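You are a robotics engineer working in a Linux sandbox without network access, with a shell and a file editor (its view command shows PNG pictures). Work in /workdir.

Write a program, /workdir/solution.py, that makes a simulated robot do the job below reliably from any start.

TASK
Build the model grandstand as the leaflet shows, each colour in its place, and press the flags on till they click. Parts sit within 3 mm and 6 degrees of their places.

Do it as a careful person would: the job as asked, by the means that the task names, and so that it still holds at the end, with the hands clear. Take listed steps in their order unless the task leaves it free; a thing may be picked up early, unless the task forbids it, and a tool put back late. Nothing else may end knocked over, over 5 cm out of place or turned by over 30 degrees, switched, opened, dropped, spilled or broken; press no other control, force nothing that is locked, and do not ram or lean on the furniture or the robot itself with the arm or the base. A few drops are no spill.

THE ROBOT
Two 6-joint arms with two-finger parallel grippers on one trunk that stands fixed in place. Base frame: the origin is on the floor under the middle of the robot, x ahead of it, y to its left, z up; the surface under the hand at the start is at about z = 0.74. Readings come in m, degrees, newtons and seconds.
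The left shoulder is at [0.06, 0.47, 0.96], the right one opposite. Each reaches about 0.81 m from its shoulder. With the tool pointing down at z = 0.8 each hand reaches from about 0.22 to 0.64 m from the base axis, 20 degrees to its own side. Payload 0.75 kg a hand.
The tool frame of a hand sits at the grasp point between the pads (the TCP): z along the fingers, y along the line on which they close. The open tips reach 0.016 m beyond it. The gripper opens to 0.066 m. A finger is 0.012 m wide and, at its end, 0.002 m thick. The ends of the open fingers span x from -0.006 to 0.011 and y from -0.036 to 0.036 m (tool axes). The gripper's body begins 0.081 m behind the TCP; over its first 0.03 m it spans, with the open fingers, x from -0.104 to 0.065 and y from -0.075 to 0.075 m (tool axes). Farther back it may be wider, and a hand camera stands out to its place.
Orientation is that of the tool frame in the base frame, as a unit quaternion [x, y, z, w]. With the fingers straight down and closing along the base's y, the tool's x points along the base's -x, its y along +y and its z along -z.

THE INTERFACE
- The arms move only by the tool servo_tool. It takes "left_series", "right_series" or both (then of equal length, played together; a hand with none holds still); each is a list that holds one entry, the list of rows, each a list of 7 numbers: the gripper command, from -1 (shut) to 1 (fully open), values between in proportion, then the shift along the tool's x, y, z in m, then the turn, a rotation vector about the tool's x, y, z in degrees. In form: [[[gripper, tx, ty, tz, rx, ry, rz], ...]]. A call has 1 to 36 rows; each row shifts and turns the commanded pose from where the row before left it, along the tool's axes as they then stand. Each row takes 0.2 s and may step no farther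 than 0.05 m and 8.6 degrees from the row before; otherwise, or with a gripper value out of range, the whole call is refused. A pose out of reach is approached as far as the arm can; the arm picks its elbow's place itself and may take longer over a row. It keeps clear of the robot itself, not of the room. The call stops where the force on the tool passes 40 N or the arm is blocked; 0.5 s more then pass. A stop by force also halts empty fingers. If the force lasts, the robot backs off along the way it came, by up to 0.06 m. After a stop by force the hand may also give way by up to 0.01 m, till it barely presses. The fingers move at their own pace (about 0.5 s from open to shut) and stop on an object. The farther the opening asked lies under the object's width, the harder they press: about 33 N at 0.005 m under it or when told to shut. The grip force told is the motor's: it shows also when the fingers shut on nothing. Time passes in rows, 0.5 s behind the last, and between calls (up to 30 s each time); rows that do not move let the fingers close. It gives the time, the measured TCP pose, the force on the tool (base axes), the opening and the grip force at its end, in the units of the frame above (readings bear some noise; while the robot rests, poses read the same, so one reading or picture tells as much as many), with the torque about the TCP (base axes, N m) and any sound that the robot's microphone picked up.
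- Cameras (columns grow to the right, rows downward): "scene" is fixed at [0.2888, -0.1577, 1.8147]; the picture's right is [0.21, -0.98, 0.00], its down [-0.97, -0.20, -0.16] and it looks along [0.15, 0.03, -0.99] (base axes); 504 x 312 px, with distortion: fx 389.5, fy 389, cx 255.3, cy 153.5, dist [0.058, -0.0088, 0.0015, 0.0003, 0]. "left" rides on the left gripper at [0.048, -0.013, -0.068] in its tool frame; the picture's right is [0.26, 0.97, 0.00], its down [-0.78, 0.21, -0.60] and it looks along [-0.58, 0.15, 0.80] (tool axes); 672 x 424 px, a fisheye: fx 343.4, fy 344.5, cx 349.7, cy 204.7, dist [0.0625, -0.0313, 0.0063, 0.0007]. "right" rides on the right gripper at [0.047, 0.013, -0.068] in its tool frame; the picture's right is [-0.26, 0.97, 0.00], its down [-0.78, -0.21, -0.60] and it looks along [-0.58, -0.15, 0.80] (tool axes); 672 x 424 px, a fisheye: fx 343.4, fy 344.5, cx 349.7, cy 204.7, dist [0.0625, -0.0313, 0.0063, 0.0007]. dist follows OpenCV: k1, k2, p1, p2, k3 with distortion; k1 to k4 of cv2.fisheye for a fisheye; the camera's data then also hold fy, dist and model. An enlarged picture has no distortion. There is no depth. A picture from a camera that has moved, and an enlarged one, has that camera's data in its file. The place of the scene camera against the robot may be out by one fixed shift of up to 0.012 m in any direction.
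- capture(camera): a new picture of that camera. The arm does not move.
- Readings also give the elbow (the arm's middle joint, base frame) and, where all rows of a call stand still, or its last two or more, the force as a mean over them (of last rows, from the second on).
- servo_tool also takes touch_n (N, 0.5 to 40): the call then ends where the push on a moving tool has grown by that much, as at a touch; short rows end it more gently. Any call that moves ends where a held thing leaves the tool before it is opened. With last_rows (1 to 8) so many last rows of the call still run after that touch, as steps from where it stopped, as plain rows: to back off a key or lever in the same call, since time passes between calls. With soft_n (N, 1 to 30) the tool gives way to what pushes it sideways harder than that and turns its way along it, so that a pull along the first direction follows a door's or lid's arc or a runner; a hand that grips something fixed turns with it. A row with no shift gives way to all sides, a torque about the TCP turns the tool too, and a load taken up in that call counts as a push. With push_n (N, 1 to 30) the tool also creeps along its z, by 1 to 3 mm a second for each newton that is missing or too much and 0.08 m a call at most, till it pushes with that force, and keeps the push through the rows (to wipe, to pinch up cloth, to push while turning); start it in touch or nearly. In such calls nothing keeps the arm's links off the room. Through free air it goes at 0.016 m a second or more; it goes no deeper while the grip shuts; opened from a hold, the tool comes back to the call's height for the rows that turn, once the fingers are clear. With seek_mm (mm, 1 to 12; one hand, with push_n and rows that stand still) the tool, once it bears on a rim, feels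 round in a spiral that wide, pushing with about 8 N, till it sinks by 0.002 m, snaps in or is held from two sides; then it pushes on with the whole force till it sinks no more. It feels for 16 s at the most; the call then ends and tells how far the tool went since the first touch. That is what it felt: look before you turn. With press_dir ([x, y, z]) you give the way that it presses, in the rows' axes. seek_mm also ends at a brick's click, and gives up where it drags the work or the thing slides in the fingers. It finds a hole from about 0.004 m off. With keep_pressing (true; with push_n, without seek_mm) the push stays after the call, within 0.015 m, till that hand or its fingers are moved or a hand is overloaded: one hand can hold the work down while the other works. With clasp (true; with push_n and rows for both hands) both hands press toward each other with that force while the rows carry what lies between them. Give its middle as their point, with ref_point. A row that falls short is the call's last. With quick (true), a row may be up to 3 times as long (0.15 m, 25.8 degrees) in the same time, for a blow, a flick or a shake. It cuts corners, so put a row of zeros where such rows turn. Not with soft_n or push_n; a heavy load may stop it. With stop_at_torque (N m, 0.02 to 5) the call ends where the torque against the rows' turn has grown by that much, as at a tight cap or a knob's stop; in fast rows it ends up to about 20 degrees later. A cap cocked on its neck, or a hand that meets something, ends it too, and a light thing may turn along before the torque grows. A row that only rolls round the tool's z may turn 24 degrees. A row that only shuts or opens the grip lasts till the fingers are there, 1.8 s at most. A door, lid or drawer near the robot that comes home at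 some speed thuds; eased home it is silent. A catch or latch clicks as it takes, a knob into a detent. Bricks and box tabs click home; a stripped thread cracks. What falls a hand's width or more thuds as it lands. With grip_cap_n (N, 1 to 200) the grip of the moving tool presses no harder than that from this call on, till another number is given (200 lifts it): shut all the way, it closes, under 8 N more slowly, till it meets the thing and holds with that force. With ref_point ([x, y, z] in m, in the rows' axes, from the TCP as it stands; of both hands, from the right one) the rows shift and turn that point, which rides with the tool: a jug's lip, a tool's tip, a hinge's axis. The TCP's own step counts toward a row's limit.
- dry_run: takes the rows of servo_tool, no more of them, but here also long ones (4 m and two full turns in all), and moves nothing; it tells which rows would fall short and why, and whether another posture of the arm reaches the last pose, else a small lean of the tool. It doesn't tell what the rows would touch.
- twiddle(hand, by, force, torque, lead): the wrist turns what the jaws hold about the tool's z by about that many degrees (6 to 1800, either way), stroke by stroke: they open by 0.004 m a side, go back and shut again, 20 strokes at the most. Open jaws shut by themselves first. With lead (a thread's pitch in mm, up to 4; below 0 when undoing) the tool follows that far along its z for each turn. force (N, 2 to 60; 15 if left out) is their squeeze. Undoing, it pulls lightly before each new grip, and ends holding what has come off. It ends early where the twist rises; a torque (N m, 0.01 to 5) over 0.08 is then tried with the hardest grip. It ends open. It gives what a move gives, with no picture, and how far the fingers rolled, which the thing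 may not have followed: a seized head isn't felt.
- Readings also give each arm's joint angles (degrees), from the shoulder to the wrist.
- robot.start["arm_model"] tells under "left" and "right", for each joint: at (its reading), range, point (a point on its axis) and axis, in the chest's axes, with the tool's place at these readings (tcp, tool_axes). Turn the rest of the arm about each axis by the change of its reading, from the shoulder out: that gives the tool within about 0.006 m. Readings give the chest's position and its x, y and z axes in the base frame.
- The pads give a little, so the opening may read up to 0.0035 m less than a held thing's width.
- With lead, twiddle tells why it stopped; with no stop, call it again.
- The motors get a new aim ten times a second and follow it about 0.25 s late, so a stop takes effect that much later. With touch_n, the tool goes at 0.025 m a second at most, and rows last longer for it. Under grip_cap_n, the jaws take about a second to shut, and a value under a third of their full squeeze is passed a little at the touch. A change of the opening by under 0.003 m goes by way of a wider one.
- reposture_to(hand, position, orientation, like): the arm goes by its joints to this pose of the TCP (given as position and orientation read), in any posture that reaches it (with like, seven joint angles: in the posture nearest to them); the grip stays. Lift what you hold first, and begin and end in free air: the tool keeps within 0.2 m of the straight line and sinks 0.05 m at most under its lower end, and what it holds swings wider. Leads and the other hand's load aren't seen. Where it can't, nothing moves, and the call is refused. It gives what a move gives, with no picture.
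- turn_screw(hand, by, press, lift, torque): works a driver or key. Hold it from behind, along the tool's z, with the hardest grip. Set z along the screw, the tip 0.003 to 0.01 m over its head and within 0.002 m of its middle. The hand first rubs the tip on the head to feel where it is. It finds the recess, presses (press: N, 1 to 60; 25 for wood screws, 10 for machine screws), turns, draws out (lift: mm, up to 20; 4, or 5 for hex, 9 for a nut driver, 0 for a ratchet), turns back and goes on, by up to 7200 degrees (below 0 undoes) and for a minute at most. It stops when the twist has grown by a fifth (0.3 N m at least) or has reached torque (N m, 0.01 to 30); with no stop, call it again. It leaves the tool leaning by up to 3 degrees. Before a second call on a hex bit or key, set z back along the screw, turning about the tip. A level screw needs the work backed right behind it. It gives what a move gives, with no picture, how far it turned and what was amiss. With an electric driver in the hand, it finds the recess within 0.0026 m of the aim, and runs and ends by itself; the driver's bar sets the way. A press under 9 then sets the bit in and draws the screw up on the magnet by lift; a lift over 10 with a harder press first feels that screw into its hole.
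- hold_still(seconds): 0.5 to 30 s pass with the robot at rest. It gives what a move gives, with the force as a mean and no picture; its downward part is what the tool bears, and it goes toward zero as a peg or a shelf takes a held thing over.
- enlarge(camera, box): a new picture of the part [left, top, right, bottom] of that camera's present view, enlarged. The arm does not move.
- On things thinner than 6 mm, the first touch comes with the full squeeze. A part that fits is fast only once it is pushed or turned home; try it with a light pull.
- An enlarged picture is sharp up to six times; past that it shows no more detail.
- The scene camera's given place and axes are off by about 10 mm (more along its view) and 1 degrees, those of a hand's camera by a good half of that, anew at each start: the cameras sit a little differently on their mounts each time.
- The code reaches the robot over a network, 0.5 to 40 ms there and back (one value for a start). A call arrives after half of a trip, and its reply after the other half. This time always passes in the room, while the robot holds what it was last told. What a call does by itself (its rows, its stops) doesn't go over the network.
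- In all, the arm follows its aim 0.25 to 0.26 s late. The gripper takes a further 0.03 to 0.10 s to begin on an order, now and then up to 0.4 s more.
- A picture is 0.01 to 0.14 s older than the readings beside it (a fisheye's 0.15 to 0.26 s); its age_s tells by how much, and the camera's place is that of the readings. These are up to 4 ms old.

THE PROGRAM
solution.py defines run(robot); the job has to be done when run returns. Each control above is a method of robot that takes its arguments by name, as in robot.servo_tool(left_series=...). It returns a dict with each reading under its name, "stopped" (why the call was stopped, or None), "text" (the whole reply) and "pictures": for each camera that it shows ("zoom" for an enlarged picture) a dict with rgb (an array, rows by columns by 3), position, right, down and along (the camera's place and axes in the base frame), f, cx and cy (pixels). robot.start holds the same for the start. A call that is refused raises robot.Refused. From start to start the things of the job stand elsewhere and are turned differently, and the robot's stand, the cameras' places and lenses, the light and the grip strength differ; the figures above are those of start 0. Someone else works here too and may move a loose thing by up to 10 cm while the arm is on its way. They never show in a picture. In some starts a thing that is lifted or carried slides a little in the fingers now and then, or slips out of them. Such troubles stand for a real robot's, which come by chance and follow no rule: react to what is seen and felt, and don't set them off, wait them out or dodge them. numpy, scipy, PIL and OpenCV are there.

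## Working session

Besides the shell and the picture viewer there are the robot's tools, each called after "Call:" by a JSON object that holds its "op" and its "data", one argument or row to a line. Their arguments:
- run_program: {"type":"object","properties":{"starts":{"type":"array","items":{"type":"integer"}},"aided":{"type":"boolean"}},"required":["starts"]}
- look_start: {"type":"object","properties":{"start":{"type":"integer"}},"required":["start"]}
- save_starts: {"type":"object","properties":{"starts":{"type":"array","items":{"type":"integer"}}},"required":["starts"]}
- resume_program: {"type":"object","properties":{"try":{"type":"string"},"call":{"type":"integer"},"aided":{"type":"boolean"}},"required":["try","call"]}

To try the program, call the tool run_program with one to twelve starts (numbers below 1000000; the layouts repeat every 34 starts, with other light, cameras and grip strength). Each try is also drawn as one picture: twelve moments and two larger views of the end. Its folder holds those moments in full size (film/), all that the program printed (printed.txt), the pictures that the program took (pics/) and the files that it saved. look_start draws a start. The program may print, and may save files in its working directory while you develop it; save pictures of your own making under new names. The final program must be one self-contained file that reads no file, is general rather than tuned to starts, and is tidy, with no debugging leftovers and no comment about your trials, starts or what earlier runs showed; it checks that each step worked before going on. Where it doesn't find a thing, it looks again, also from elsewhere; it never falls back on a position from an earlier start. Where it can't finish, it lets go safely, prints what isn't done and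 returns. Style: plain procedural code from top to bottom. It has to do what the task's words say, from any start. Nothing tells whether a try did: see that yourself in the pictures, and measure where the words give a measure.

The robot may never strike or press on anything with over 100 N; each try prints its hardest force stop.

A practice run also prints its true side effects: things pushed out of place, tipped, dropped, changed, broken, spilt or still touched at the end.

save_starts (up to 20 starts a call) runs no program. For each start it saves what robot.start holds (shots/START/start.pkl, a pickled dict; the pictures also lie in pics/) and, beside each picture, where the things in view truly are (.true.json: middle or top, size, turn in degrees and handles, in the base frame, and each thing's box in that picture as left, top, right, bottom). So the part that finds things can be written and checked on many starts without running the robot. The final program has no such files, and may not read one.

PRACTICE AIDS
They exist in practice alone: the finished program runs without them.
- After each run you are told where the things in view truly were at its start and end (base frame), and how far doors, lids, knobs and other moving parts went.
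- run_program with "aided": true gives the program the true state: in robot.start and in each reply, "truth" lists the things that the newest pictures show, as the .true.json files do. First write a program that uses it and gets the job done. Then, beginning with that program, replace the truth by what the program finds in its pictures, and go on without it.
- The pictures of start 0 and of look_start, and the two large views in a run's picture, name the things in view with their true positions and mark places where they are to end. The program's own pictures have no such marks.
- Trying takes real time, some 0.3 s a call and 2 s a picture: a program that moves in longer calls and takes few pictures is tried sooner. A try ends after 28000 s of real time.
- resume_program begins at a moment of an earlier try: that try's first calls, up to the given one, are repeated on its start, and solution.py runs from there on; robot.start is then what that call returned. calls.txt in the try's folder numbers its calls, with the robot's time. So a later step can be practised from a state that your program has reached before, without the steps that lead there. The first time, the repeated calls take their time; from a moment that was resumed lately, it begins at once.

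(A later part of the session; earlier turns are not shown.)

```bash
cd /workdir && cat src/b_fit.py && cat src/h_find.py
```

```text
# ---------------------------------------------------------------- fitting models to pictures

WAYS = 12


def smooth(pic):
    if "smooth" not in pic:
        pic["smooth"] = cv2.GaussianBlur(pic["rgb"].astype(np.float32), (0, 0), 0.8)
    return pic["smooth"]


def edge_maps(pic, level):
    """How much each pixel, or its neighbourhood of 2 ** level pixels, looks like an edge of each direction."""
    maps = pic.setdefault("edge maps", {})
    if not maps:
        image = cv2.GaussianBlur(smooth(pic), (0, 0), 0.7)
        gx, gy = cv2.Sobel(image, -1, 1, 0, scale=0.125), cv2.Sobel(image, -1, 0, 1, scale=0.125)
        ones = np.ones((1, 3), np.float32)
        xx, yy, xy = cv2.transform(gx * gx, ones), cv2.transform(gy * gy, ones), cv2.transform(gx * gy, ones)
        size, angle = cv2.cartToPolar(xx - yy, 2 * xy)
        size = size / (size + np.float32(30))
        cos, sin = size * np.cos(angle), size * np.sin(angle)
        full = []
        for k in range(WAYS):
            c, s = np.float32(np.cos(2 * np.pi * k / WAYS)), np.float32(np.sin(2 * np.pi * k / WAYS))
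            full.append(np.clip((cos * c + sin * s - 0.6 * size) * 640, 0, 255).astype(np.uint8))
        maps[0] = np.array(full)
    if level not in maps:
        finer = edge_maps(pic, level - 1)
        wide = [cv2.addWeighted(cv2.dilate(m, np.ones((3, 3), np.uint8)), 0.6, m, 0.4, 0) for m in finer]
        maps[level] = np.array([cv2.pyrDown(m) for m in wide])
    return maps[level]


def darkness(pic, level=0):
    maps = pic.setdefault("dark maps", {})
    if level not in maps:
        maps[level] = cv2.pyrDown(darkness(pic, level - 1)) if level else np.clip(np.log(110 / (smooth(pic).max(-1) + 5)), 0, 1)
    return maps[level]


def thinned(ids, most):
    return ids[np.linspace(0, len(ids) - 1, min(len(ids), most)).astype(int)], max(1, len(ids) / most)


def visible_edges(view, model, T, most):
    """The edge points that show in the view (picture, camera pose, solids in the way) if the model has the pose T,
    which of them lie on its contour, and the length of edge that each stands for."""
    pic, camera, blockers = view
    eye = moved(inv(T), camera[:3, 3])
    to_eye = unit(eye - model["at"])
    f1, f2 = np.sum(to_eye * model["n1"], 1), np.sum(to_eye * model["n2"], 1)
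    contour = (f1 > 0) != (f2 > 0)
    P = moved(inv(camera) @ T, model["at"])
    shows = contour | (model["crease"] & (np.minimum(f1, f2) > 0.12))
    shows &= (P[:, 2] > 0.01) & in_picture(pic, to_pixels(pic, P), 3) & (np.abs(np.sum(to_eye * model["way"], 1)) < 0.97)
    ids, thinning = thinned(np.flatnonzero(shows), 3 * most)
    ids = ids[~shaded(model["solids"], eye, model["at"][ids], -0.1 * MM)]
    ids = ids[~shaded(blockers, camera[:3, 3], moved(T, model["at"][ids] + 1.5 * MM * to_eye[ids]))]
    ids, further = thinned(ids, most)
    return ids, contour[ids], model["length"][ids] * thinning * further


def outline(view, model, T, ids, contour):
    """The pixels of edge points, their outward normals, and how they move with a twist of the model."""
    pic, M = view[0], inv(view[1]) @ T
    at = model["at"][ids]
    P = moved(M, at)
    uv = to_pixels(pic, P)
    D = np.stack([(to_pixels(pic, P + 1e-5 * axis) - uv) / 1e-5 for axis in M[:3, :3].T], -1)
    along = np.einsum("nij,nj->ni", D, model["way"][ids])
    normal = unit(along)[:, ::-1] * (1, -1)
    inward = np.where(contour[:, None], -unit(model["n1"][ids] + model["n2"][ids]), model["dark"][ids])
    normal *= np.where(np.einsum("ni,nij,nj->n", normal, D, inward) > 0, -1, 1)[:, None]
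    return dict(uv=uv, normal=normal, J=np.concatenate([D, np.cross(at[:, None], D)], -1), scale=np.linalg.norm(along, axis=1),
                signed=model["dark"][ids].any(1), noise=np.hypot(0.45, 0.1 * MM * pic["f"] / np.linalg.norm(P, axis=1)))


def edge_offsets(pic, seen, reach, black):
    """For each outline point, how far off along its normal the likeliest edge lies, and how clear it is."""
    steps = np.arange(-reach - 1, reach + 1.01, 0.5)
    line = seen["uv"][:, None] + steps[:, None] * seen["normal"][:, None]
    side = (seen["normal"][:, ::-1] * (1, -1))[:, None]
    profile = sum(sample(smooth(pic), line + k * side) for k in (-1.2, 0, 1.2)) / 3
    change = profile[:, 2:] - profile[:, :-2]
    size = np.where(seen["signed"][:, None] & (change.sum(-1) < 0), 0, np.linalg.norm(change, axis=-1))
    if black:
        dark = sample(darkness(pic), line)
        size *= np.clip(0.5 + 10 * (dark[:, :-2] - dark[:, 2:]), 0.1, 1)
    before, middle, after = size[:, :-2], size[:, 1:-1], size[:, 2:]
    clear = middle ** 2 / (middle ** 2 + 40) * (middle >= before) * (middle > after)
    merit = clear * np.sqrt(middle / (size.max(1, keepdims=True) + 1e-6)) * np.exp(-(steps[2:-2] / reach) ** 2)
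    best = merit.argmax(1)
    pick = np.arange(len(best)), best
    shift = 0.25 * (before[pick] - after[pick]) / np.minimum(before[pick] - 2 * middle[pick] + after[pick], -1e-6)
    return steps[2:-2][best] + np.clip(shift, -0.25, 0.25), clear[pick]


def refine(view, model, T, cov, now, reaches, most):
    """Draws the model from the pose `now` onto the nearest edges; T and cov are what was believed before."""
    ids, contour, _ = visible_edges(view, model, now, most)
    if len(ids) < 12:
        return dict(pose=T, cov=cov, score=0.0, count=len(ids), strain=0.0)
    prior = np.linalg.inv(cov)
    for reach in reaches:
        seen = outline(view, model, now, ids, contour)
        reach = round(reach * max(1, np.median(seen["noise"]) / 0.7))
        offset, clear = edge_offsets(view[0], seen, reach, "black" in model)
        J = np.einsum("ni,nij->nj", seen["normal"], seen["J"])
        gap, x = twist_of(inv(now) @ T), np.zeros(6)
        share = min(0.5, 40 / len(ids)) / seen["noise"] ** 2
        for width in reach * np.array([1, 0.7, 0.5, 0.35, 0.35]):
            w = clear * share / (1 + ((offset - J @ x) / width) ** 2) ** 2
            info = J.T @ (J * w[:, None]) + prior
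            x = np.linalg.solve(info, J.T @ (w * offset) + prior @ gap)
        now = now @ from_twist(x)
    match = clear * np.exp(-((offset - J @ x) / (2.2 * seen["noise"])) ** 2)
    gap = twist_of(inv(now) @ T)
    return dict(pose=now, cov=np.linalg.inv(info), score=match.mean(), count=len(ids), strain=gap @ prior @ gap)


def explained(view, model, T):
    """How long the edges of the picture are that the model explains at the pose T, less its own that don't show.
    Each edge of the picture counts only once, and those of a rare direction count most."""
    ids, contour, length = visible_edges(view, model, T, 500)
    if len(ids) < 12:
        return 0.0
    seen = outline(view, model, T, ids, contour)
    offset, clear = edge_offsets(view[0], seen, 2, False)
    match, length = clear * np.exp(-(offset / (2.2 * seen["noise"])) ** 2), length * seen["scale"]
    normal, span = seen["normal"], 2 * np.median(length)
    at = seen["uv"] + offset[:, None] * normal
    across, along = (np.einsum("ijk,ik->ij", at[:, None] - at, way) for way in (normal, normal[:, ::-1] * (1, -1)))
    parallel = (normal @ normal.T) ** 8
    rivals = (parallel * np.exp(-across ** 2) * np.clip(1 - np.abs(along) / span, 0, 1)) @ (match * length) / span
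    return (match / np.maximum(rivals, 1) - 0.5 * (1 - match)) @ (length / (0.15 + parallel @ length / length.sum()))


def search(view, model, T, cov, tries=1500, keep=3):
    """The poses within the prior that best cover edges of the picture, by annealed sampling."""
    ids, contour, _ = visible_edges(view, model, T, 160)
    if len(ids) < 12:
        return []
    pic, seen, root = view[0], outline(view, model, T, ids, contour), np.linalg.cholesky(cov)
    G = (seen["J"] @ root).reshape(-1, 6)
    gains, axes = np.linalg.eigh(G.T @ G / len(ids))
    gains = np.sqrt(np.maximum(gains, 1e-9))
    if gains.max() < 0.7:
        return []
    root, G = root @ axes, (G @ axes).astype(np.float32)
    way = np.round(np.arctan2(seen["normal"][:, 1], seen["normal"][:, 0]) / np.pi * WAYS).astype(int) % WAYS
    Z = RANDOM.normal(size=(2 * tries, 6))
    for stage, level in enumerate(np.repeat(np.arange(int(np.clip(np.log2(gains.max() / 2), 0, 3)), -1, -1), 2)):
        if stage:
            Z = Z[RANDOM.choice(len(Z), tries, p=chance)]
            Z = Z + RANDOM.normal(size=Z.shape) * np.minimum(2.0 ** level / gains, 0.5) * RANDOM.uniform(0.1, 1, (tries, 1))
        maps = edge_maps(pic, level)
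        uv = ((Z.astype(np.float32) @ G.T).reshape(len(Z), -1, 2) + seen["uv"].astype(np.float32)) / 2 ** level
        u, v = np.moveaxis(np.clip((uv + 0.5).astype(int), 0, np.array(maps.shape[:0:-1]) - 1), -1, 0)
        merit = maps[way, v, u].mean(1) / 255 - 0.004 * np.sum(Z * Z, 1)
        if "black" in model:
            dark, out = darkness(pic, level), 1.5 * seen["normal"]
            merit += 2 * (sample(dark, uv - out) - sample(dark, uv + out)).mean(1)
        chance = 1 / (np.argsort(np.argsort(-merit)) + 0.02 * tries) ** 2
        chance /= chance.sum()
    found = []
    for z in Z[np.argsort(-merit)[:tries // 2]]:
        if len(found) < keep and all(norm((z - other) * gains) > 3 for other in found):
            found.append(z)
    return [T @ from_twist(root @ z) for z in found]


def fit(view, model, T, cov, around=None):
    """The pose of the model, known roughly as T with the covariance cov, that best matches the view."""
    around = cov if around is None else around
    rough = [refine(view, model, T, around, start, (4, 2), 200) for start in [T] + search(view, model, T, around)]
    best = max(rough, key=lambda r: r["score"] - 0.003 * r["strain"])
    return refine(view, model, T, cov, best["pose"], (3, 2, 2), 500)


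# ---------------------------------------------------------------- finding things by their paint

PAINTS = dict(  # log(red / green) and log(blue / green) against the base plate, and the range of brightness
    mat=(-0.23, 0.17, 0.25, 0.85), wood=(0.19, -0.27, 0.35, 2), white=(0, 0.01, 0.55, 2), navy=(-0.09, 0.19, 0.05, 0.38),
    red=(0.68, -0.02, 0.3, 2), blue=(-0.32, 0.46, 0.4, 2), teal=(-0.39, 0.01, 0.2, 0.8), green=(-0.5, -0.37, 0.2, 1),
    yellow=(0.18, -0.82, 0.25, 2), orange=(0.52, -0.53, 0.3, 2))


def tints(rgb):
    """For each pixel log(red / green), log(blue / green) and the log of its brightness."""
    logs = np.log(rgb + 6)
    return np.stack([logs[..., 0] - logs[..., 1], logs[..., 2] - logs[..., 1], logs.max(-1)], -1)


def from_above(view, T, half, step):
    """The picture laid onto the plane z = 0 of the pose T, out to `half` along x and y, and where it shows."""
    pic, camera, blockers = view
    xs, ys = (np.arange(-round(h / step), round(h / step) + 1) * step for h in half)
    points = moved(T, np.stack(np.meshgrid(xs, ys, [0.0], indexing="ij"), -1)[:, :, 0])
    uv = to_pixels(pic, moved(inv(camera), points))
    shows = in_picture(pic, uv, 2)
    shows[shows] = ~shaded(blockers, camera[:3, 3], points[shows] + 2 * MM * UP, 1.5 * MM)
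    return tints(sample(smooth(pic), uv)), shows, points


def find_kit(world, arm):
    """Looks for the light base plate on the blue mat. Gives whether it was found."""
    kit, step = world["kit"], 4 * MM
    pic = take_picture(world, arm)
    if not observe_fingers(world, arm, pic):
        return False
    level = pose((0.47, 0, TABLE_TOP - TABLE * MM))
    tint, shows, points = from_above(view_of(world, pic, kit), level, (0.4, 0.5), step)
    mat = np.clip((tint[..., 1] - tint[..., 0] - 0.1) * 6, 0, 1)
    plate = np.clip((0.33 - np.abs(tint[..., 1] - tint[..., 0] + 0.1)) * 8, 0, 1) * np.clip((tint[..., 2] - 4.4) * 4, 0, 1)
    maps = (np.dstack([plate, mat]) * shows[..., None]).astype(np.float32)
    grid, found = np.stack(np.mgrid[-48:49, -48:49], -1) * step, []
    for yaw in range(-45, 46, 5):
        beyond = (np.abs(grid @ about(2, yaw)[:2, :2]) - (0.066, 0.126)).max(-1)
        masks = np.dstack([beyond < 0, (beyond > 0) & (beyond < 0.04)])
        scores = cv2.filter2D(maps[..., 0], -1, masks[..., 0] / masks[..., 0].sum())
        scores *= cv2.filter2D(maps[..., 1], -1, masks[..., 1] / masks[..., 1].sum())
        found.append((scores.max(), yaw, points.reshape(-1, 3)[scores.argmax()]))
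    _, yaw, middle = max(found, key=lambda f: f[0])
    assume(world, kit, None, pose(middle, (0, 0, yaw)), spread((100, 100, 2), (0.05, 0.05, 10)))
    result = match(world, world["plate"], pic, spread((8, 8, 15), (2.5, 2.5, 3)))
    kit["known"] = result["score"] > 0.55 and result["count"] > 150
    if kit["known"]:
        learn(world, world["plate"], arm["camera"], result)
    return kit["known"]


def look(world, arm):
    """A whole picture, in which the kit shows the camera where it is, and what the plate's white is like."""
    pic = take_picture(world, arm)
    observe_kit(world, pic)
    tint, shows, _ = from_above(view_of(world, pic, world["plate"]), place(world["plate"]), (0.045, 0.12), 5 * MM)
    if shows.sum() > 150:
        arm["camera"]["white"] = np.median(tint[shows], 0)
    return pic


def find_leaflet(world, arm):
    """Measures where the leaflet stands behind the mat, so that the arms keep off it."""
    leaflet, pic = world["leaflet"], look(world, arm)
    view, usual = view_of(world, pic, leaflet), leaflet["local"]
    doubt = spread_about(poses(usual[:3, :3].T, 0), (12, 12, 1), (0.1, 0.7, 4))
    best = max((fit(view, leaflet["shape"], place(world["kit"]) @ pose((0, y, 0)) @ usual, doubt)
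                for y in np.arange(-0.1, 0.11, 0.02)), key=lambda result: result["score"])
    if best["score"] > 0.5:
        leaflet["local"] = inv(place(world["kit"])) @ best["pose"]


def get_bearings(world):
    """Finds the kit, and shows it to each camera in several postures, which tells the errors of the arms."""
    for arm in world["arms"]:
        travel(world, arm, home(arm))
    for arm, y in itertools.product(world["arms"][::-1], (0.1, 0.2, 0.0)):
        if not world["kit"]["known"]:
            travel(world, arm, aimed((0.40, -y * arm["side"], 1.04), 0, -10))
            find_kit(world, arm)
    need(world["kit"]["known"], "the base plate is not to be seen")
    for arm in world["arms"][::-1]:
        side, fingers_seen = arm["side"], False
        for x, y, z, yaw, tilt in ((-0.05, 0.08, 0.24, 0, 0), (-0.03, 0.07, 0.17, 35, 15), (0, 0.08, 0.16, 90, 20),
                                   (-0.06, 0.1, 0.16, -30, 5), (-0.1, 0.05, 0.14, 20, 40)):
            T = aimed(moved(place(world["kit"]), (x, -y * side, z)), yaw * side, tilt)
            for _ in range(30):
                if joints_for(arm, T)[1] < 8:
                    T = pose(0.01 * unit(arm["shoulder"] - T[:3, 3]) * (1, 1, 0)) @ T
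            travel(world, arm, T)
            fingers_seen = fingers_seen or observe_fingers(world, arm, take_picture(world, arm))
            look(world, arm)
        need(fingers_seen, f"the {arm['name']} camera doesn't show its fingers")
        if arm["name"] == "right":
            find_leaflet(world, arm)
        travel(world, arm, home(arm))


def go_and_see(world, arm, points, distance, slopes, solids=(), across=()):
    """Takes the arm to where its camera sees the points well. Gives whether it could."""
    views, _ = viewpoints(world, arm, points, distance, slopes, surroundings(world, arm) + list(solids), across)
    for T in views[:40:8]:
        way = route(world, arm, T)
        if way is not None:
            drive(world, arm, way)
            set_fingers(world, arm, OPEN)
            return True
    return False


def on_table(world, pic, part, T, half, step):
    """The same, leaving out what is known to be something else and what lies beyond the table."""
    view = view_of(world, pic, part)
    tint, shows, points = from_above(view, T, half, step)
    eye, at = moved(inv(place(world["kit"])), view[1][:3, 3]), moved(inv(place(world["kit"])), points)
    at = eye + (at - eye) * (TABLE * MM - eye[2]) / (at[..., 2:] - eye[2])
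    shows &= (at[..., 0] > -0.222) & (np.abs(at[..., 1]) < 0.595)
    white = [s for s in view[2] if s["paint"] in ("white", "any") and s["corners"][:, 2].max() > T[2, 3] + 1.5 * MM]
    shows[shows] = ~shaded(white, view[1][:3, 3], moved(place(world["kit"]), at[shows]), 3 * MM)
    return tint, shows, points


def paint_maps(tint, camera, paints):
    """How much each pixel looks like each of the paints rather than like any other, from -1 to 1."""
    tint, off = tint - camera["white"].astype(np.float32), {}
    for paint, (red, blue, darkest, lightest) in PAINTS.items():
        colour = np.hypot(tint[..., 0] - red, tint[..., 1] - blue) / (0.12 + 0.22 * norm((red, blue)))
        shade = np.maximum(np.log(darkest) - tint[..., 2], tint[..., 2] - np.log(lightest)).clip(0) / 0.25
        off[paint] = np.hypot(colour, shade)
    return np.dstack([np.clip(np.min([off[k] for k in off if k not in (paint, "teal")], 0).clip(0, 3) - off[paint], -1, 1)
                      for paint in paints]).astype(np.float32)


def paints_of(part):
    """A part's own paint and its other one."""
    return [part["paint"], next((paint for paint in part["shape"]["paints"] if paint != "own"), part["paint"])]


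def ground(world, point):
    """The height, in the kit's frame, of the plate, the mat or the table under a point of that frame."""
    solids = placed(world["plate"]["shape"]["solids"][0], world["plate"]["local"]), world["kit"]["shape"]["solids"][0]
    return next((s["corners"][:, 2].max() for s in solids if depth_in(s, np.r_[point[:2], s["middle"][2]]) > 0), TABLE * MM)


def silhouette(shape, T, eye, step, size):
    """How a part at the pose T shows on the plane z = 0: masks of its own paint, its other paint and its rim."""
    label = np.zeros((2 * size + 1, 2 * size + 1), np.uint8)
    for s, paint in sorted(zip(shape["bulk"], shape["paints"]), key=lambda item: -norm(moved(T, item[0]["middle"]) - eye)):
        rays = moved(T, s["corners"]) - eye
        flat = (eye - rays * eye[2] / rays[:, 2:])[:, 1::-1] / step + size
        cv2.fillConvexPoly(label, cv2.convexHull(np.round(flat * 8).astype(np.int32)), 1 + (paint != "own"), shift=3)
    around = (cv2.dilate(label, np.ones((9, 9), np.uint8)) > 0) & (cv2.dilate(label, np.ones((3, 3), np.uint8)) == 0)
    return np.dstack([label == 1, label == 2, -2.5 * around]).astype(np.float32)


def guess_poses(world, pic, part, spot, reach):
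    """The poses of a part, lying within reach of a spot in the kit's frame, that best explain the paints in
    the picture: a list of (share of the part's paint seen, pose), and a function that rates any pose so."""
    shape = part["shape"]
    floor = place(world["kit"]) @ pose(np.r_[spot[:2], ground(world, spot)])
    eye, step = moved(inv(floor), place(pic["camera"])[:3, 3]), np.clip(shape["radius"] / 22, 0.8 * MM, 3 * MM)
    size = int(shape["radius"] * (1 + 1.5 * norm(eye[:2]) / eye[2] * (shape["radius"] < 0.07)) / step) + 6
    tint, shows, _ = on_table(world, pic, part, floor, [size * step + reach] * 2, step)
    maps = paint_maps(tint, pic["camera"], paints_of(part)) * shows[..., None]
    maps = np.dstack([maps * np.float32([1, 0.6]), maps[..., 0].clip(0)])
    found, padded, shifts = [], [fft.next_fast_len(len(maps), True)] * 2, len(maps) - 2 * size
    spectrum = fft.rfft2(np.moveaxis(maps, -1, 0), padded)
    for rest, yaw in itertools.product(shape["rests"], np.arange(0, 360, 15 if shape["radius"] < 0.04 else 6)):
        T = poses(about(2, yaw), 0) @ rest
        masks = silhouette(shape, T, eye, step, size)
        scores = fft.irfft2((spectrum * fft.rfft2(np.moveaxis(masks, -1, 0), padded).conj()).sum(0), padded)[:shifts, :shifts]
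        shift = (np.array(np.unravel_index(scores.argmax(), scores.shape)) - len(scores) // 2) * step
        found.append((scores.max() * (1 + 0.15 * (T[2, 2] > 0.9)), masks[..., :2].sum(), floor @ poses(np.eye(3), np.r_[shift, 0]) @ T))
    area, best = np.mean([f[1] for f in found]), []
    for score, _, T in sorted(found, key=lambda f: -f[0])[:40]:
        if len(best) < 6 and all(norm(turn_of(inv(T) @ other @ pose(turn=(0, 0, turn)))) > 40 for _, other in best for turn in shape["turns"]):
            best.append((score / area, T))
    return best, lambda T: (maps * silhouette(shape, inv(floor) @ T, eye, step, len(maps) // 2)).sum() / area


def pin_down(world, pic, part, spot, reach):
    """Finds the pose of a part near a spot by its paints and its edges. Gives whether it is there."""
    shape, view, kit = part["shape"], view_of(world, pic, part), place(world["kit"])
    guesses, rate = guess_poses(world, pic, part, spot, reach)
    fits, long, slim = [], shape["radius"] > 0.04, np.ptp(shape["corners"], axis=0) > 1.9 * shape["radius"]
    for share, T in guesses:
        if share > max(0.05, guesses[0][0] - 0.3):
            level = poses((inv(T) @ kit)[:3, :3], shape["middle"])
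            doubt = spread_about(pose(shape["middle"]), 3 + 5 * slim, 2.5 + 7.5 * slim) if long else spread_about(level, (3, 3, 2), 7)
            result = fit(view, shape, T, doubt)
            fits.append(dict(result, doubt=doubt, painted=rate(result["pose"]), explains=explained(view, shape, result["pose"])))
    most = max([result["explains"] for result in fits] + [50])
    best = max(fits, default=None, key=lambda r: r["explains"] / most + 0.5 * r["painted"] - 0.005 * r["strain"] + 0.1 * r["pose"][2, 2])
    if not best or best["score"] < max(0.42, 0.56 - 0.5 * best["painted"]) or best["count"] < 60 or best["painted"] < (0.42 if long else 0.08):
        return False
    assume(world, part, world["kit"], inv(kit) @ best["pose"], best["doubt"])
    part["known"] = True
    learn(world, part, pic["camera"], match(world, part, pic, spread(0.1, 0.1)))
    return True


def blobs(paint, radius):
    """How much each pixel of a paint map stands out as a blob of about this radius, rather than as a line or an area."""
    blurred = cv2.GaussianBlur(paint, (0, 0), 0.2 * radius)
    shifts = np.round(1.1 * radius * about(2, np.arange(0, 180, 10.0))[:, :2, 0]).astype(int)
    lines = np.max([np.minimum(np.roll(blurred, shift, (0, 1)), np.roll(blurred, -shift, (0, 1))) for shift in shifts], 0)
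    return blurred - np.maximum(lines, cv2.GaussianBlur(paint, (0, 0), 0.6 * radius))


def spot_parts(world, arm, parts):
    """Looks for the parts, the large ones first, in what the arm's camera shows from where it is."""
    pic, kit, step = look(world, arm), place(world["kit"]), 2 * MM
    for part in sorted(parts, key=lambda part: -part["shape"]["radius"]):
        radius = part["shape"]["radius"]
        tint, shows, points = on_table(world, pic, part, kit @ pose((0.02, 0, (MAT + 6) * MM)), (0.25, 0.59), step)
        peaks = blobs(paint_maps(tint, arm["camera"], [part["paint"]])[..., 0].clip(0) * shows, radius / step)
        for _ in range(4):
            spot, peak = points.reshape(-1, 3)[peaks.argmax()], peaks.max()
            if peak < 0.08 or part["known"]:
                break
            peaks[np.linalg.norm(points - spot, axis=-1) < radius] = 0
            share, T = guess_poses(world, pic, part, moved(inv(kit), spot), 0.7 * radius)[0][0]
            if share > (0.45 if radius > 0.04 else 0.08 - 0.35 * peak):
                middle = moved(T, part["shape"]["middle"])
                close = take_picture(world, arm, middle, 1.1 * radius + 15 * MM)
                if not pin_down(world, close, part, moved(inv(kit), middle), 12 * MM):
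                    part["hints"].append(moved(inv(kit), middle))
            elif share > 0.25:
                part["hints"].append(moved(inv(kit), spot))


def survey(world, wanted):
    """Looks over the table, from ever new sides, till the wanted parts and all other loose ones are found."""
    patches = (("right", (-210, -70), (-230, 60)), ("left", (-210, 130), (140, 420)), ("right", (-210, -30), (-540, -200)),
               ("right", (0, 190), (-520, -160)), ("left", (-210, 130), (-120, 140)))
    sights = [[] for _ in patches]
    for distance in (0.36, 0.3, 0.25):
        for (name, xs, ys), before in zip(patches, sights):
            missing = [part for part in world["parts"] if not part["known"]]
            if not any(part is each for part in missing for each in wanted):
                return
            arm = world["arms"][name == "right"]
            points = moved(place(world["kit"]), np.array(list(itertools.product(np.linspace(*xs, 5), np.linspace(*ys, 7), [MAT + 15]))) * MM)
            if go_and_see(world, arm, points, distance, (75, 88, 60, 48), [], before):
                before.append(unit(points.mean(0) - place(arm["camera"])[:3, 3]))
                spot_parts(world, arm, missing)
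```

```bash
cd /workdir && cat dev/env.py && grep -n "def rundata" -A25 dev/tools.py && cat dev/mkdrop.py && cat dev/sm.sh && cat dev/hunt.py && cat dev/t_hunt.py && cat dev/resume.py
```

```text
import os,sys,pickle,json,time,glob,types
os.environ['OMP_NUM_THREADS']='1'; os.environ['OPENBLAS_NUM_THREADS']='1'
for _f in sorted(glob.glob('/workdir/src/*.py')): exec(compile(open(_f).read(),_f,'exec'))
exec(open('/workdir/dev/tools.py').read())
np.set_printoptions(precision=2,suppress=True,linewidth=170)
18:def rundata(run,start='*'): return pickle.load(open(glob.glob('/workdir/runs/%03d_start%s'%(run,start))[0]+'/data.pkl','rb'))
19-def tw(T): return twist_of(T)*np.r_[[1000]*3,[57.3]*3]
20-def truth(s):
21-    out={}
22-    for f in glob.glob('/workdir/shots/%d/pics/*.true.json'%s):
23-        for t in json.load(open(f))['things']: out[(t['name'],tuple(t['centre']))]=t
24-    return list(out.values())
25-def true_kit(s):
26-    fr=max([t['centre'] for t in truth(s) if 'frame' in t['name']],key=lambda c:c[1]); return pose([fr[0]-0.075,fr[1]+0.18,0.7637])
27-def fake_world(s):
28-    return make_world(types.SimpleNamespace(start=pickle.load(open('/workdir/shots/%d/start.pkl'%s,'rb'))))
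29-def _restore(world, st):
30-    if len(st[0])==len(world['things'])-1:
31-        sh=lambda i: i if i is None or i<7 else i+1
32-        L=[dict(s,**{k:sh(s[k]) for k in ('parent','held') if k in s}) for s in st[0]]
33-        for s in L[7:]:
34-            if s.get('built') and s['parent']==6: s['parent']=7
35-        L.insert(7,dict(local=np.eye(4),parent=6)); C=st[1]
36-        if C is not None:
37-            C=np.insert(np.insert(C.astype(float),[56]*6,0,0),[56]*6,0,1); C[56:62,56:62]=CREEP
38-        st=L,C
39-    for t, s in zip(world['things'], st[0]):
40-        t.update(s)
41-        for k in ('parent', 'held'):
42-            if k in s: t[k] = None if s[k] is None else world['things'][s[k]]
43-    if st[1] is not None: world['cov'] = block_diag(st[1].astype(float),np.zeros((len(world['cov'])-len(st[1]),)*2))
import pickle,sys,numpy as np
table=eval(sys.argv[1]); out={}
for s,v in table.items():
    st=pickle.load(open('/workdir/shots/%d/start.pkl'%s,'rb')); out[tuple(np.round(st['left_position']+st['right_position'] if isinstance(st['left_position'],list) else np.r_[st['left_position'],st['right_position']],4).tolist())]=v
open('/workdir/dev/x_drop.py','w').write('''

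DROPS = %r
DEV['cap'] = %s
_carry, _drive2 = carry, drive


def carry(world, arm, T):
    st = DEV['start']; key = np.r_[st['left_position'], st['right_position']]
    todo = DEV.setdefault('todo', next((dict(v) for k, v in DROPS.items() if np.abs(np.array(k) - key).max() < 0.002), {}))
    k = [arm['held'] is p for p in world['parts']].index(True)
    DEV['drop'] = todo.pop(k, None)
    try:
        _carry(world, arm, T)
    finally:
        DEV['drop'] = None


def drive(world, arm, Ts, free=True):
    share = DEV.get('drop')
    if share is None or not arm['held'] or len(Ts) < 3:
        return _drive2(world, arm, Ts, free)
    DEV['drop'], n = None, max(1, int(share * len(Ts)))
    _drive2(world, arm, Ts[:n], free)
    log('TROUBLE INJECTED', arm['held']['name'], moved(inv(place(world['kit'])), middle_of(arm['held'])) * 1000)
    arm['grip'] = float(2 * (arm['width'] + 0.008) / OPEN - 1)
    send(world, arm, [], 3)
    arm['grip'] = -1.0
    return _drive2(world, arm, Ts[n:], free)
'''%(out,sys.argv[2]))
print(out)
#!/bin/sh
# sm.sh RUN : summary of troubles
for d in /workdir/runs/$(printf %03d $1)_start*; do echo "== ${d##*/} $(tail -1 $d/log.txt) $(grep -c 'heard: snap' $d/log.txt) snaps"; grep "TROUBLE\|REPLY\|HUNT\|BUG\|ASIDE\|NOT CONF\|Error\|SLANT\|NONE${P:+\|PLAN.*\(rest\|park\|hand\)}" $d/log.txt | grep -v 'None heard: snap' | sed 's/  */ /g; s/\[ /[/g; s/ \]/]/g' | cut -c1-${W:-130} | awk '{k=$3$4$5$6$7$8; if(c[k]++<2) print}' | head -${N:-14}; done
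exec(open('/workdir/dev/env.py').read())
import re
def hunts(run,s):
    L=open('/workdir/runs/%03d_start%d/log.txt'%(run,s)).read().split('\n'); out=[]
    for l in L:
        m=re.match(r'\s*(\d+)\s+\S+ hunting (.*) \[(.*)\]',l)
        if m: cur=[int(m[1]),m[2],np.array([float(x) for x in m[3].split()])/1000]
        m=re.match(r'\s*(\d+)\s+\S+ HUNT .* (True|False)',l)
        if m: out.append(cur+[int(m[1]),m[2]])
    return out
def load(run,s,h,R=None):
    R=R or Run(run,s); w=R.w; a,name,c,b,res=h; part=R.part(name); seen=[]
    for i in sorted(R.taken):
        if a<i<=b:
            pic=R.pic(i)
            if pic['rgb'].shape[0]!=672: continue
            observe_kit(w,pic); part['known']=False
            arm=pic['camera']['parent']['parent']
            view,solids=view_of(w,pic,part),obstacles(w,part)
            hands=[x for each in w['arms'] for x in gripper_solids(place(each['hand']),each['width'])[:8 if each is arm else None]]
            seen.append((evidence(view,solids+hands,part),inv(place(w['kit']))@view[1]))
    ev=[dict(each,view=(each['view'][0],place(w['kit'])@cam,each['view'][2])) for each,cam in seen]
    return R,w,part,ev,solids,np.r_[c[:2],place(w['kit'])[2,3]]
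def crop(view,part,T,half=70,sc=2,col=(255,0,255),drawit=True):
    pic=view[0]; im=big(pic,sc).copy()
    if drawit: draw(im,view,part['shape'],T,col,sc,300)
    u,v=(to_pixels(pic,moved(inv(view[1]),moved(T,part['shape']['middle'])))*sc).astype(int); h=half*sc
    im=np.pad(im,((h,h),(h,h),(0,0))); u=np.clip(u,0,im.shape[1]-2*h); v=np.clip(v,0,im.shape[0]-2*h)
    return im[v:v+2*h,u:u+2*h]
exec(open('/workdir/dev/hunt.py').read())
ims=[]
for run,s,k,*opt in eval(sys.argv[1]):
    h=hunts(run,s)[k]; R,w,part,ev,solids,c=load(run,s,h)
    if opt: c=np.r_[opt[0],c[2]]
    for n in range(2,len(ev)+1):
        t=time.time(); b=best_fit(part,ev[:n],solids,c,0.11)
        print(run,s,k,h[1],h[4],'views',n,'score %.2f painted %.2f expl %d'%(b['score'],b['painted'],b['explains']),np.round(tw(inv(place(w['kit']))@b['pose']@pose(part['shape']['middle']))),'%.0fs'%(time.time()-t),flush=True)
    row=[draw(big(e['view'][0]).copy(),e['view'],part['shape'],b['pose']) for e in ev]
    ims+=row+[row[0]*0]*(4-len(row))
tile(ims,4,out=sys.argv[2] if len(sys.argv)>2 else '/tmp/m.png',scale=0.6)
import sys,pickle,base64,zlib
exec(open('/workdir/dev/env.py').read())
run,start,index,until,cap=map(int,sys.argv[1:6])
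R,w,p=at_step(run,start,index)
src=open('/workdir/dev/z_log.py').read(); exec(src[src.index('def state('):src.index('def restore(')])
st=rundata(run,start)[3]
blob=base64.b64encode(zlib.compress(pickle.dumps((st,state(w,True),[a.get('grasp') for a in w['arms']])))).decode()
open('/workdir/dev/x_resume.py','w').write("""
import base64,zlib
BLOB=%r
def experiment(robot):
    st,saved,grasps=pickle.loads(zlib.decompress(base64.b64decode(BLOB)))
    robot.start=st; DEV['start']=st; DEV['calls']=%d; DEV['cap']=%d
    world=make_world(robot); restore(world,saved)
    for a,g in zip(world['arms'],grasps): a['grasp']=g
    for p in world['parts']:
        if not p['known']: p['hints']=[moved(p['local'],p['shape']['middle'])]
    global next_part
    np_=next_part
    next_part=lambda world: None if all(p['built'] for p in world['parts'][:%d]) else np_(world)
    %s
    build(world)
"""%(blob,index,index+cap,until+1,' '.join(sys.argv[6:]) or 'pass'))
```

```bash
cd /workdir && cat src/e_world.py
```

```text
# ---------------------------------------------------------------- what is believed about the world
# Every thing has a pose in its parent's frame. One Kalman filter holds the errors of all these poses and of the arms.

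FRICTION = np.array([0.16, 0.82, 0.28, 0.14, 0.14, 0.12])
WOBBLE = spread(1.8, 0.45)
SNUG = spread(0.2, 0.5)
CREEP = spread((0.2, 0.2, 0), (0, 0, 0.05))


def add_thing(world, parent, local, cov, **fields):
    first = len(world["cov"])
    world["cov"] = block_diag(world["cov"], cov)
    thing = dict(parent=parent, local=local, slot=slice(first, first + len(cov)), gain=np.eye(6), **fields)
    world["things"].append(thing)
    return thing


def place(thing):
    return thing["local"] if thing["parent"] is None else place(thing["parent"]) @ thing["local"]


def levers(world, thing):
    """The twist of a thing, in the robot's frame, per unit of each error."""
    H = np.zeros((6, len(world["cov"])))
    while thing is not None:
        H[:, thing["slot"]] = adjoint(place(thing)) @ thing["gain"]
        thing = thing["parent"]
    return H


def relative(world, thing, other):
    """The twist of a thing against another, in its own frame, per unit of each error."""
    return adjoint(inv(place(thing))) @ (levers(world, thing) - levers(world, other))


def loosen(world, thing, cov):
    world["cov"][thing["slot"], thing["slot"]] += cov


def assume(world, thing, parent, local, cov):
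    """Gives a thing a new pose and forgets the old one."""
    thing.update(parent=parent, local=local)
    world["cov"][thing["slot"]] = world["cov"][:, thing["slot"]] = 0
    loosen(world, thing, cov)


def attach(world, thing, parent):
    """From now on the thing moves with another parent."""
    F = np.eye(len(world["cov"]))
    F[thing["slot"]] = relative(world, thing, parent)
    world["cov"] = F @ world["cov"] @ F.T
    thing.update(local=inv(place(parent)) @ place(thing), parent=parent)


def spread_about(frame, shift_mm, turn_deg):
    """The covariance of a thing's twist, from standard deviations in a frame that has a pose in the thing's."""
    return adjoint(frame) @ spread(shift_mm, turn_deg) @ adjoint(frame).T


def locate(arm):
    """Sets the arm's pose, and how it depends on the arm's errors, from the joint readings."""
    arm["local"] = true_tool(arm, arm["errors"])
    steps = [inv(arm["local"]) @ true_tool(arm, arm["errors"] + step) for step in np.eye(13) * 1e-5]
    arm["gain"] = np.array([twist_of(step) for step in steps]).T / 1e-5


def note(world, arm, reply):
    """Takes in a reply. What the arm's errors don't explain about the hand's pose fades as it moves on."""
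    before, hand = arm["local"], arm["hand"]
    arm["reading"] = tool_reading(reply, arm["name"])
    arm["joints"], arm["width"] = joints_for(arm, arm["reading"])[0], reply[arm["name"] + "_width"]
    locate(arm)
    step = inv(before) @ arm["local"]
    kept = np.exp(-norm(step[:3, 3]) / 0.25 - norm(turn_of(step)) / 60 - 0.002)
    hand["local"] = from_twist(kept * twist_of(hand["local"]))
    world["cov"][hand["slot"]] *= kept
    world["cov"][:, hand["slot"]] *= kept
    loosen(world, hand, (1 - kept ** 2) * WOBBLE)


def add_arm(world, start, name):
    cov = np.diag(np.r_[[0.005] * 3, 1.0, 1.5, 1.5, 2.5, 2.5, 4, [0.7] * 4] ** 2)
    arm = add_thing(world, None, tool_reading(start, name), cov, errors=np.zeros(13), grip=1.0, held=None, grasp=None,
                    **arm_build(start, name))
    arm["lag"], arm["lag doubt"] = np.c_[np.zeros(6), FRICTION], np.array([np.diag([0.1, 0.2 * f]) ** 2 for f in FRICTION])
    mount = inv(tool_reading(start, name)) @ camera_reading(start["pictures"][name])
    arm["hand"] = add_thing(world, arm, np.eye(4), WOBBLE)
    arm["camera"] = add_thing(world, arm["hand"], mount, spread((4, 4, 8), 0.6), white=np.array([0.04, -0.09, 5.1]))
    note(world, arm, start)
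    arm["command"] = forward(arm, arm["joints"] + droop(arm, arm["joints"]))[0]
    return arm


def add_parts(world):
    """The parts in the leaflet's order, each with its place, and with its stand where it has one."""
    plate, parts = world["plate"], []

    def add(name, shape, paint, support, goal, stand=None, after=(), clicks=False):
        parts.append(add_thing(world, world["kit"], pose(np.r_[stand or (0, 0), MAT] * MM), spread(0.3, 1), name=name, shape=shape,
                               paint=paint, support=support, goal=pose(np.array(goal) * MM), after=after, clicks=clicks,
                               known=bool(stand), built=False, clicked=False, hints=[], steps=0, tried=np.eye(4), failed=[]))
        return parts[-1]

    frame, figure, board, post, flag = frame_shape(), figure_shape(), panel_shape(46, 32), post_shape(), flag_shape()
    for y, stand, name in zip(SLOTS[::-1], FRAME_STANDS, ("left", "middle", "right")):
        add(name + " frame", frame, "wood", plate, (0, y, -SINK), stand)
    pegs = (-40, 40, -20)
    rows = [add(paint + " row", row_shape(pegs[k]), paint, plate, (26 * k - 26, 0, 28 + 17 * k - SINK), after=parts[:3])
            for k, paint in enumerate(("red", "white", "blue"))]
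    for row, peg, paint in zip(rows, pegs, ("yellow", "green", "orange")):
        add(paint + " figure", figure, paint, row, (0, peg, 9), after=[row])
    add("wall", panel_shape(97, 100), "teal", plate, (53, 0, -SINK), WALL_STAND)
    for paint, y, stand in zip(("yellow", "green"), (51, -51), BOARD_STANDS):
        add(paint + " board", board, paint, plate, (-53, y, -SINK), stand)
    for corner, stand, name in zip(CORNERS, POST_STANDS, ("back left", "front left", "back right", "front right")):
        add(name + " post", post, "white", plate, (*corner, -SINK), stand)
    roof = add("roof", roof_shape(), "red", plate, (0, 0, 112 - SINK), after=parts[:])
    for y, name in ((81, "left"), (-81, "right")):
        add(name + " flag", flag, "white", roof, (0, y, 4), after=[roof], clicks=True)
    return parts


def make_world(robot):
    world = dict(robot=robot, cov=np.zeros((0, 0)), things=[], room=room_solids(),
                 trunk=box((-150, 168), (-560, 560), (600, 890)), link=box((-38, 38), (-38, 38), (-30, 330)))
    world["arms"] = [add_arm(world, robot.start, name) for name in ("left", "right")]
    world["kit"] = add_thing(world, None, pose((0, 0, TABLE_TOP - TABLE * MM)), np.zeros((6, 6)),
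                             name="kit", shape=kit_shape(), known=False)
    world["plate"] = add_thing(world, world["kit"], np.eye(4), CREEP, name="base plate", shape=plate_shape(), known=True)
    world["parts"] = add_parts(world)
    world["leaflet"] = add_thing(world, world["kit"], pose(np.array([180, 0, TABLE + 2]) * MM, (0, -62, 0)), np.zeros((6, 6)),
                                 name="leaflet", shape=leaflet_shape(), known=True)
    return world


def other_arm(world, arm):
    return world["arms"][arm is world["arms"][0]]


def gripper_solids(T, width, margin=0.0):
    return [placed(piece, T @ pose((0, side * width / 2, 0)), margin) for piece, side, _ in gripper()]


def arm_solids(world, arm, T, margin=0.0):
    """The gripper and the two links of an arm whose tool has the pose T."""
    _, elbow, wrist, axes = forward(arm, joints_for(arm, T)[0])
    solids = gripper_solids(T, arm["width"], margin)
    for a, b in ((arm["shoulder"], elbow), (elbow, wrist)):
        z = unit(b - a)
        solids.append(placed(world["link"], poses(np.c_[np.cross(axes[0], z), axes[0], z], a), margin))
    return solids


def obstacles(world, *without):
    """All that is known to stand around, the arms apart."""
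    if not world["kit"]["known"]:
        return [world["trunk"], box((150, 900), (-700, 700), (700, 880))]
    solids = [placed(world["trunk"], np.eye(4))] + [placed(s, place(world["kit"]), 0, paint) for s, paint in zip(world["room"], ("wood", "any"))]
    for thing in [world["kit"], world["plate"], world["leaflet"]] + world["parts"]:
        if thing["known"] and not any(thing is other for other in without):
            T, shape = place(thing), thing["shape"]
            frail = shape.get("frail") and not thing["built"]
            solids += [placed(s, T, 0, thing["paint"] if paint == "own" else paint, frail) for s, paint in zip(shape["bulk"], shape["paints"])]
    return solids


def standing(world, solids):
    """Those of the solids that rise above the mat."""
    floor = place(world["kit"])[2, 3] + (MAT + 2) * MM
    return [s for s in solids if s["corners"][:, 2].max() > floor]


# ---------------------------------------------------------------- looking

def take_picture(world, arm, point=None, half=None):
    """A picture by the arm's camera: whole, or enlarged to about `half` on all sides of a point."""
    if point is None:
        pic = world["robot"].capture(camera=arm["name"])["pictures"][arm["name"]]
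    else:
        whole, P = world["robot"].start["pictures"][arm["name"]], moved(inv(place(arm["camera"])), point)
        size = np.array(whole["rgb"].shape[1::-1])
        half = np.clip(half / norm(P) * whole["f"], 45, size[1] / 2 - 1)
        middle = np.clip(to_pixels(whole, P), half, size - half)
        frame = [int(v) for v in np.r_[middle - half, middle + half]]
        pic = world["robot"].enlarge(camera=arm["name"], box=frame)["pictures"]["zoom"]
    return dict(pic, camera=arm["camera"])


def view_of(world, pic, thing):
    """The picture, its camera's pose, and what may hide the thing in it."""
    blockers = standing(world, obstacles(world, thing)) if world["kit"]["known"] else []
    for arm in world["arms"]:
        if pic["camera"] is arm["camera"]:
            blockers += gripper_solids(place(arm["hand"]), arm["width"], 0.7 * MM)[:8]
        else:
            blockers += arm_solids(world, arm, place(arm["hand"]), 1.5 * MM)
    return pic, place(pic["camera"]), blockers


def match(world, thing, pic, around=None):
    """Fits the thing to the picture, within what is believed about its pose and the camera's."""
    H = relative(world, thing, pic["camera"])
    prior = H @ world["cov"] @ H.T + spread(0.04, 0.02)
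    result = fit(view_of(world, pic, thing), thing["shape"], place(thing), prior, around)
    return dict(result, H=H, prior=prior, seen=inv(place(pic["camera"])) @ result["pose"])


def learn(world, thing, camera, result):
    """The Kalman update by a fit."""
    gain = world["cov"] @ result["H"].T @ np.linalg.inv(result["prior"])
    for _ in range(2):
        change = gain @ twist_of(inv(place(thing)) @ place(camera) @ result["seen"])
        for other in world["things"]:
            if "errors" in other:
                other["errors"] = other["errors"] + change[other["slot"]]
                locate(other)
            else:
                other["local"] = other["local"] @ from_twist(change[other["slot"]])
    cov = world["cov"] - gain @ (result["prior"] - result["cov"]) @ gain.T
    world["cov"] = (cov + cov.T) / 2


def weigh(world, sightings, doubts):
    """Takes in sightings of one moment, each a thing and a picture. If one fits badly, they are tried again with
    each doubt: a handicap, and things with more spread of their poses. Gives the fits of the best try."""
    def belief():
        return world["cov"].copy(), [dict(each) for each in world["things"]]

    def believe(cov, things):
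        world["cov"] = cov.copy()
        for each, fields in zip(world["things"], things):
            each.update(fields)

    def attempt(sightings, handicap):
        results = []
        for thing, pic in sightings:
            result = match(world, thing, pic)
            if result["count"] >= 30:
                results.append(dict(result, thing=thing, pic=pic))
                if result["score"] > 0.4:
                    learn(world, thing, pic["camera"], result)
        weights = np.array([min(result["count"], 200) for result in results])
        merit = weights @ [result["score"] - 0.003 * result["strain"] for result in results] / max(weights.sum(), 1)
        return dict(results=results, merit=merit - handicap, belief=belief())

    before = belief()
    best = attempt(sightings, 0)
    sightings = [(result["thing"], result["pic"]) for result in best["results"]]
    for handicap, doubt in doubts:
        if best["merit"] + handicap < 0.85 and any(result["score"] < 0.6 or result["strain"] > 25 for result in best["results"]):
            for order in itertools.permutations(sightings):
                believe(*before)
                for thing, cov in doubt:
                    loosen(world, thing, cov)
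                other = attempt(order, handicap)
                best = other if other["merit"] > max(0.35, best["merit"]) else best
    believe(*best["belief"])
    return best["results"]


def observe(world, thing, pics, doubt=None):
    """Measures a thing in pictures. Gives how well it fits, from 0 to 1, or None where too little of it shows."""
    results = weigh(world, [(thing, pic) for pic in pics], [] if doubt is None else [(0.05, [(thing, doubt)])])
    return np.mean([result["score"] for result in results]) if results else None


def find_plate(world, pic):
    """Searches a picture for the base plate all around its believed place, in case it has been pushed far."""
    plate, doubt = world["plate"], spread((12, 12, 2), (0.6, 0.6, 5))
    view, steps = view_of(world, pic, plate), np.linspace(-0.09, 0.09, 7)
    fits = [fit(view, plate["shape"], place(plate) @ pose((x, y, 0)), doubt) for x in steps for y in steps]
    best = max(fits, key=lambda result: explained(view, plate["shape"], result["pose"]))
    if best["score"] > 0.6 and best["count"] > 200:
        flat = twist_of(inv(place(world["kit"])) @ best["pose"]) * (1, 1, 0, 0, 0, 1)
        assume(world, plate, world["kit"], from_twist(flat), spread((3, 3, 0), (0, 0, 1)))
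        observe(world, plate, [pic])


def observe_kit(world, pic):
    """Measures the base plate and the mat, first the one that shows more. The plate may have slid on the mat."""
    plate, hand = world["plate"], (pic["camera"]["parent"], spread(5, 1.2))
    things = sorted((plate, world["kit"]), key=lambda thing: -len(visible_edges(view_of(world, pic, thing), thing["shape"], place(thing), 500)[0]))
    results = weigh(world, [(thing, pic) for thing in things], [(0.05, [hand]), (0.11, [hand, (plate, spread((7, 7, 0), (0, 0, 2)))])])
    if any(result["thing"] is plate and result["count"] > 200 and result["score"] < 0.33 for result in results):
        find_plate(world, take_picture(world, pic["camera"]["parent"]["parent"]))


def observe_fingers(world, arm, pic):
    """Finds the camera's place on the hand from the outline of the open fingers."""
    hand, camera = arm["hand"], arm["camera"]
    H = relative(world, hand, camera)
    prior = H @ world["cov"] @ H.T + spread((0.7, 0.2, 0.7), 0.2)
    result = fit((pic, place(camera), []), finger_tips(arm["width"]), place(hand), prior)
    if result["score"] > 0.5:
        learn(world, hand, camera, dict(result, H=H, prior=prior, seen=inv(place(camera)) @ result["pose"]))
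    return result["score"] > 0.5
```

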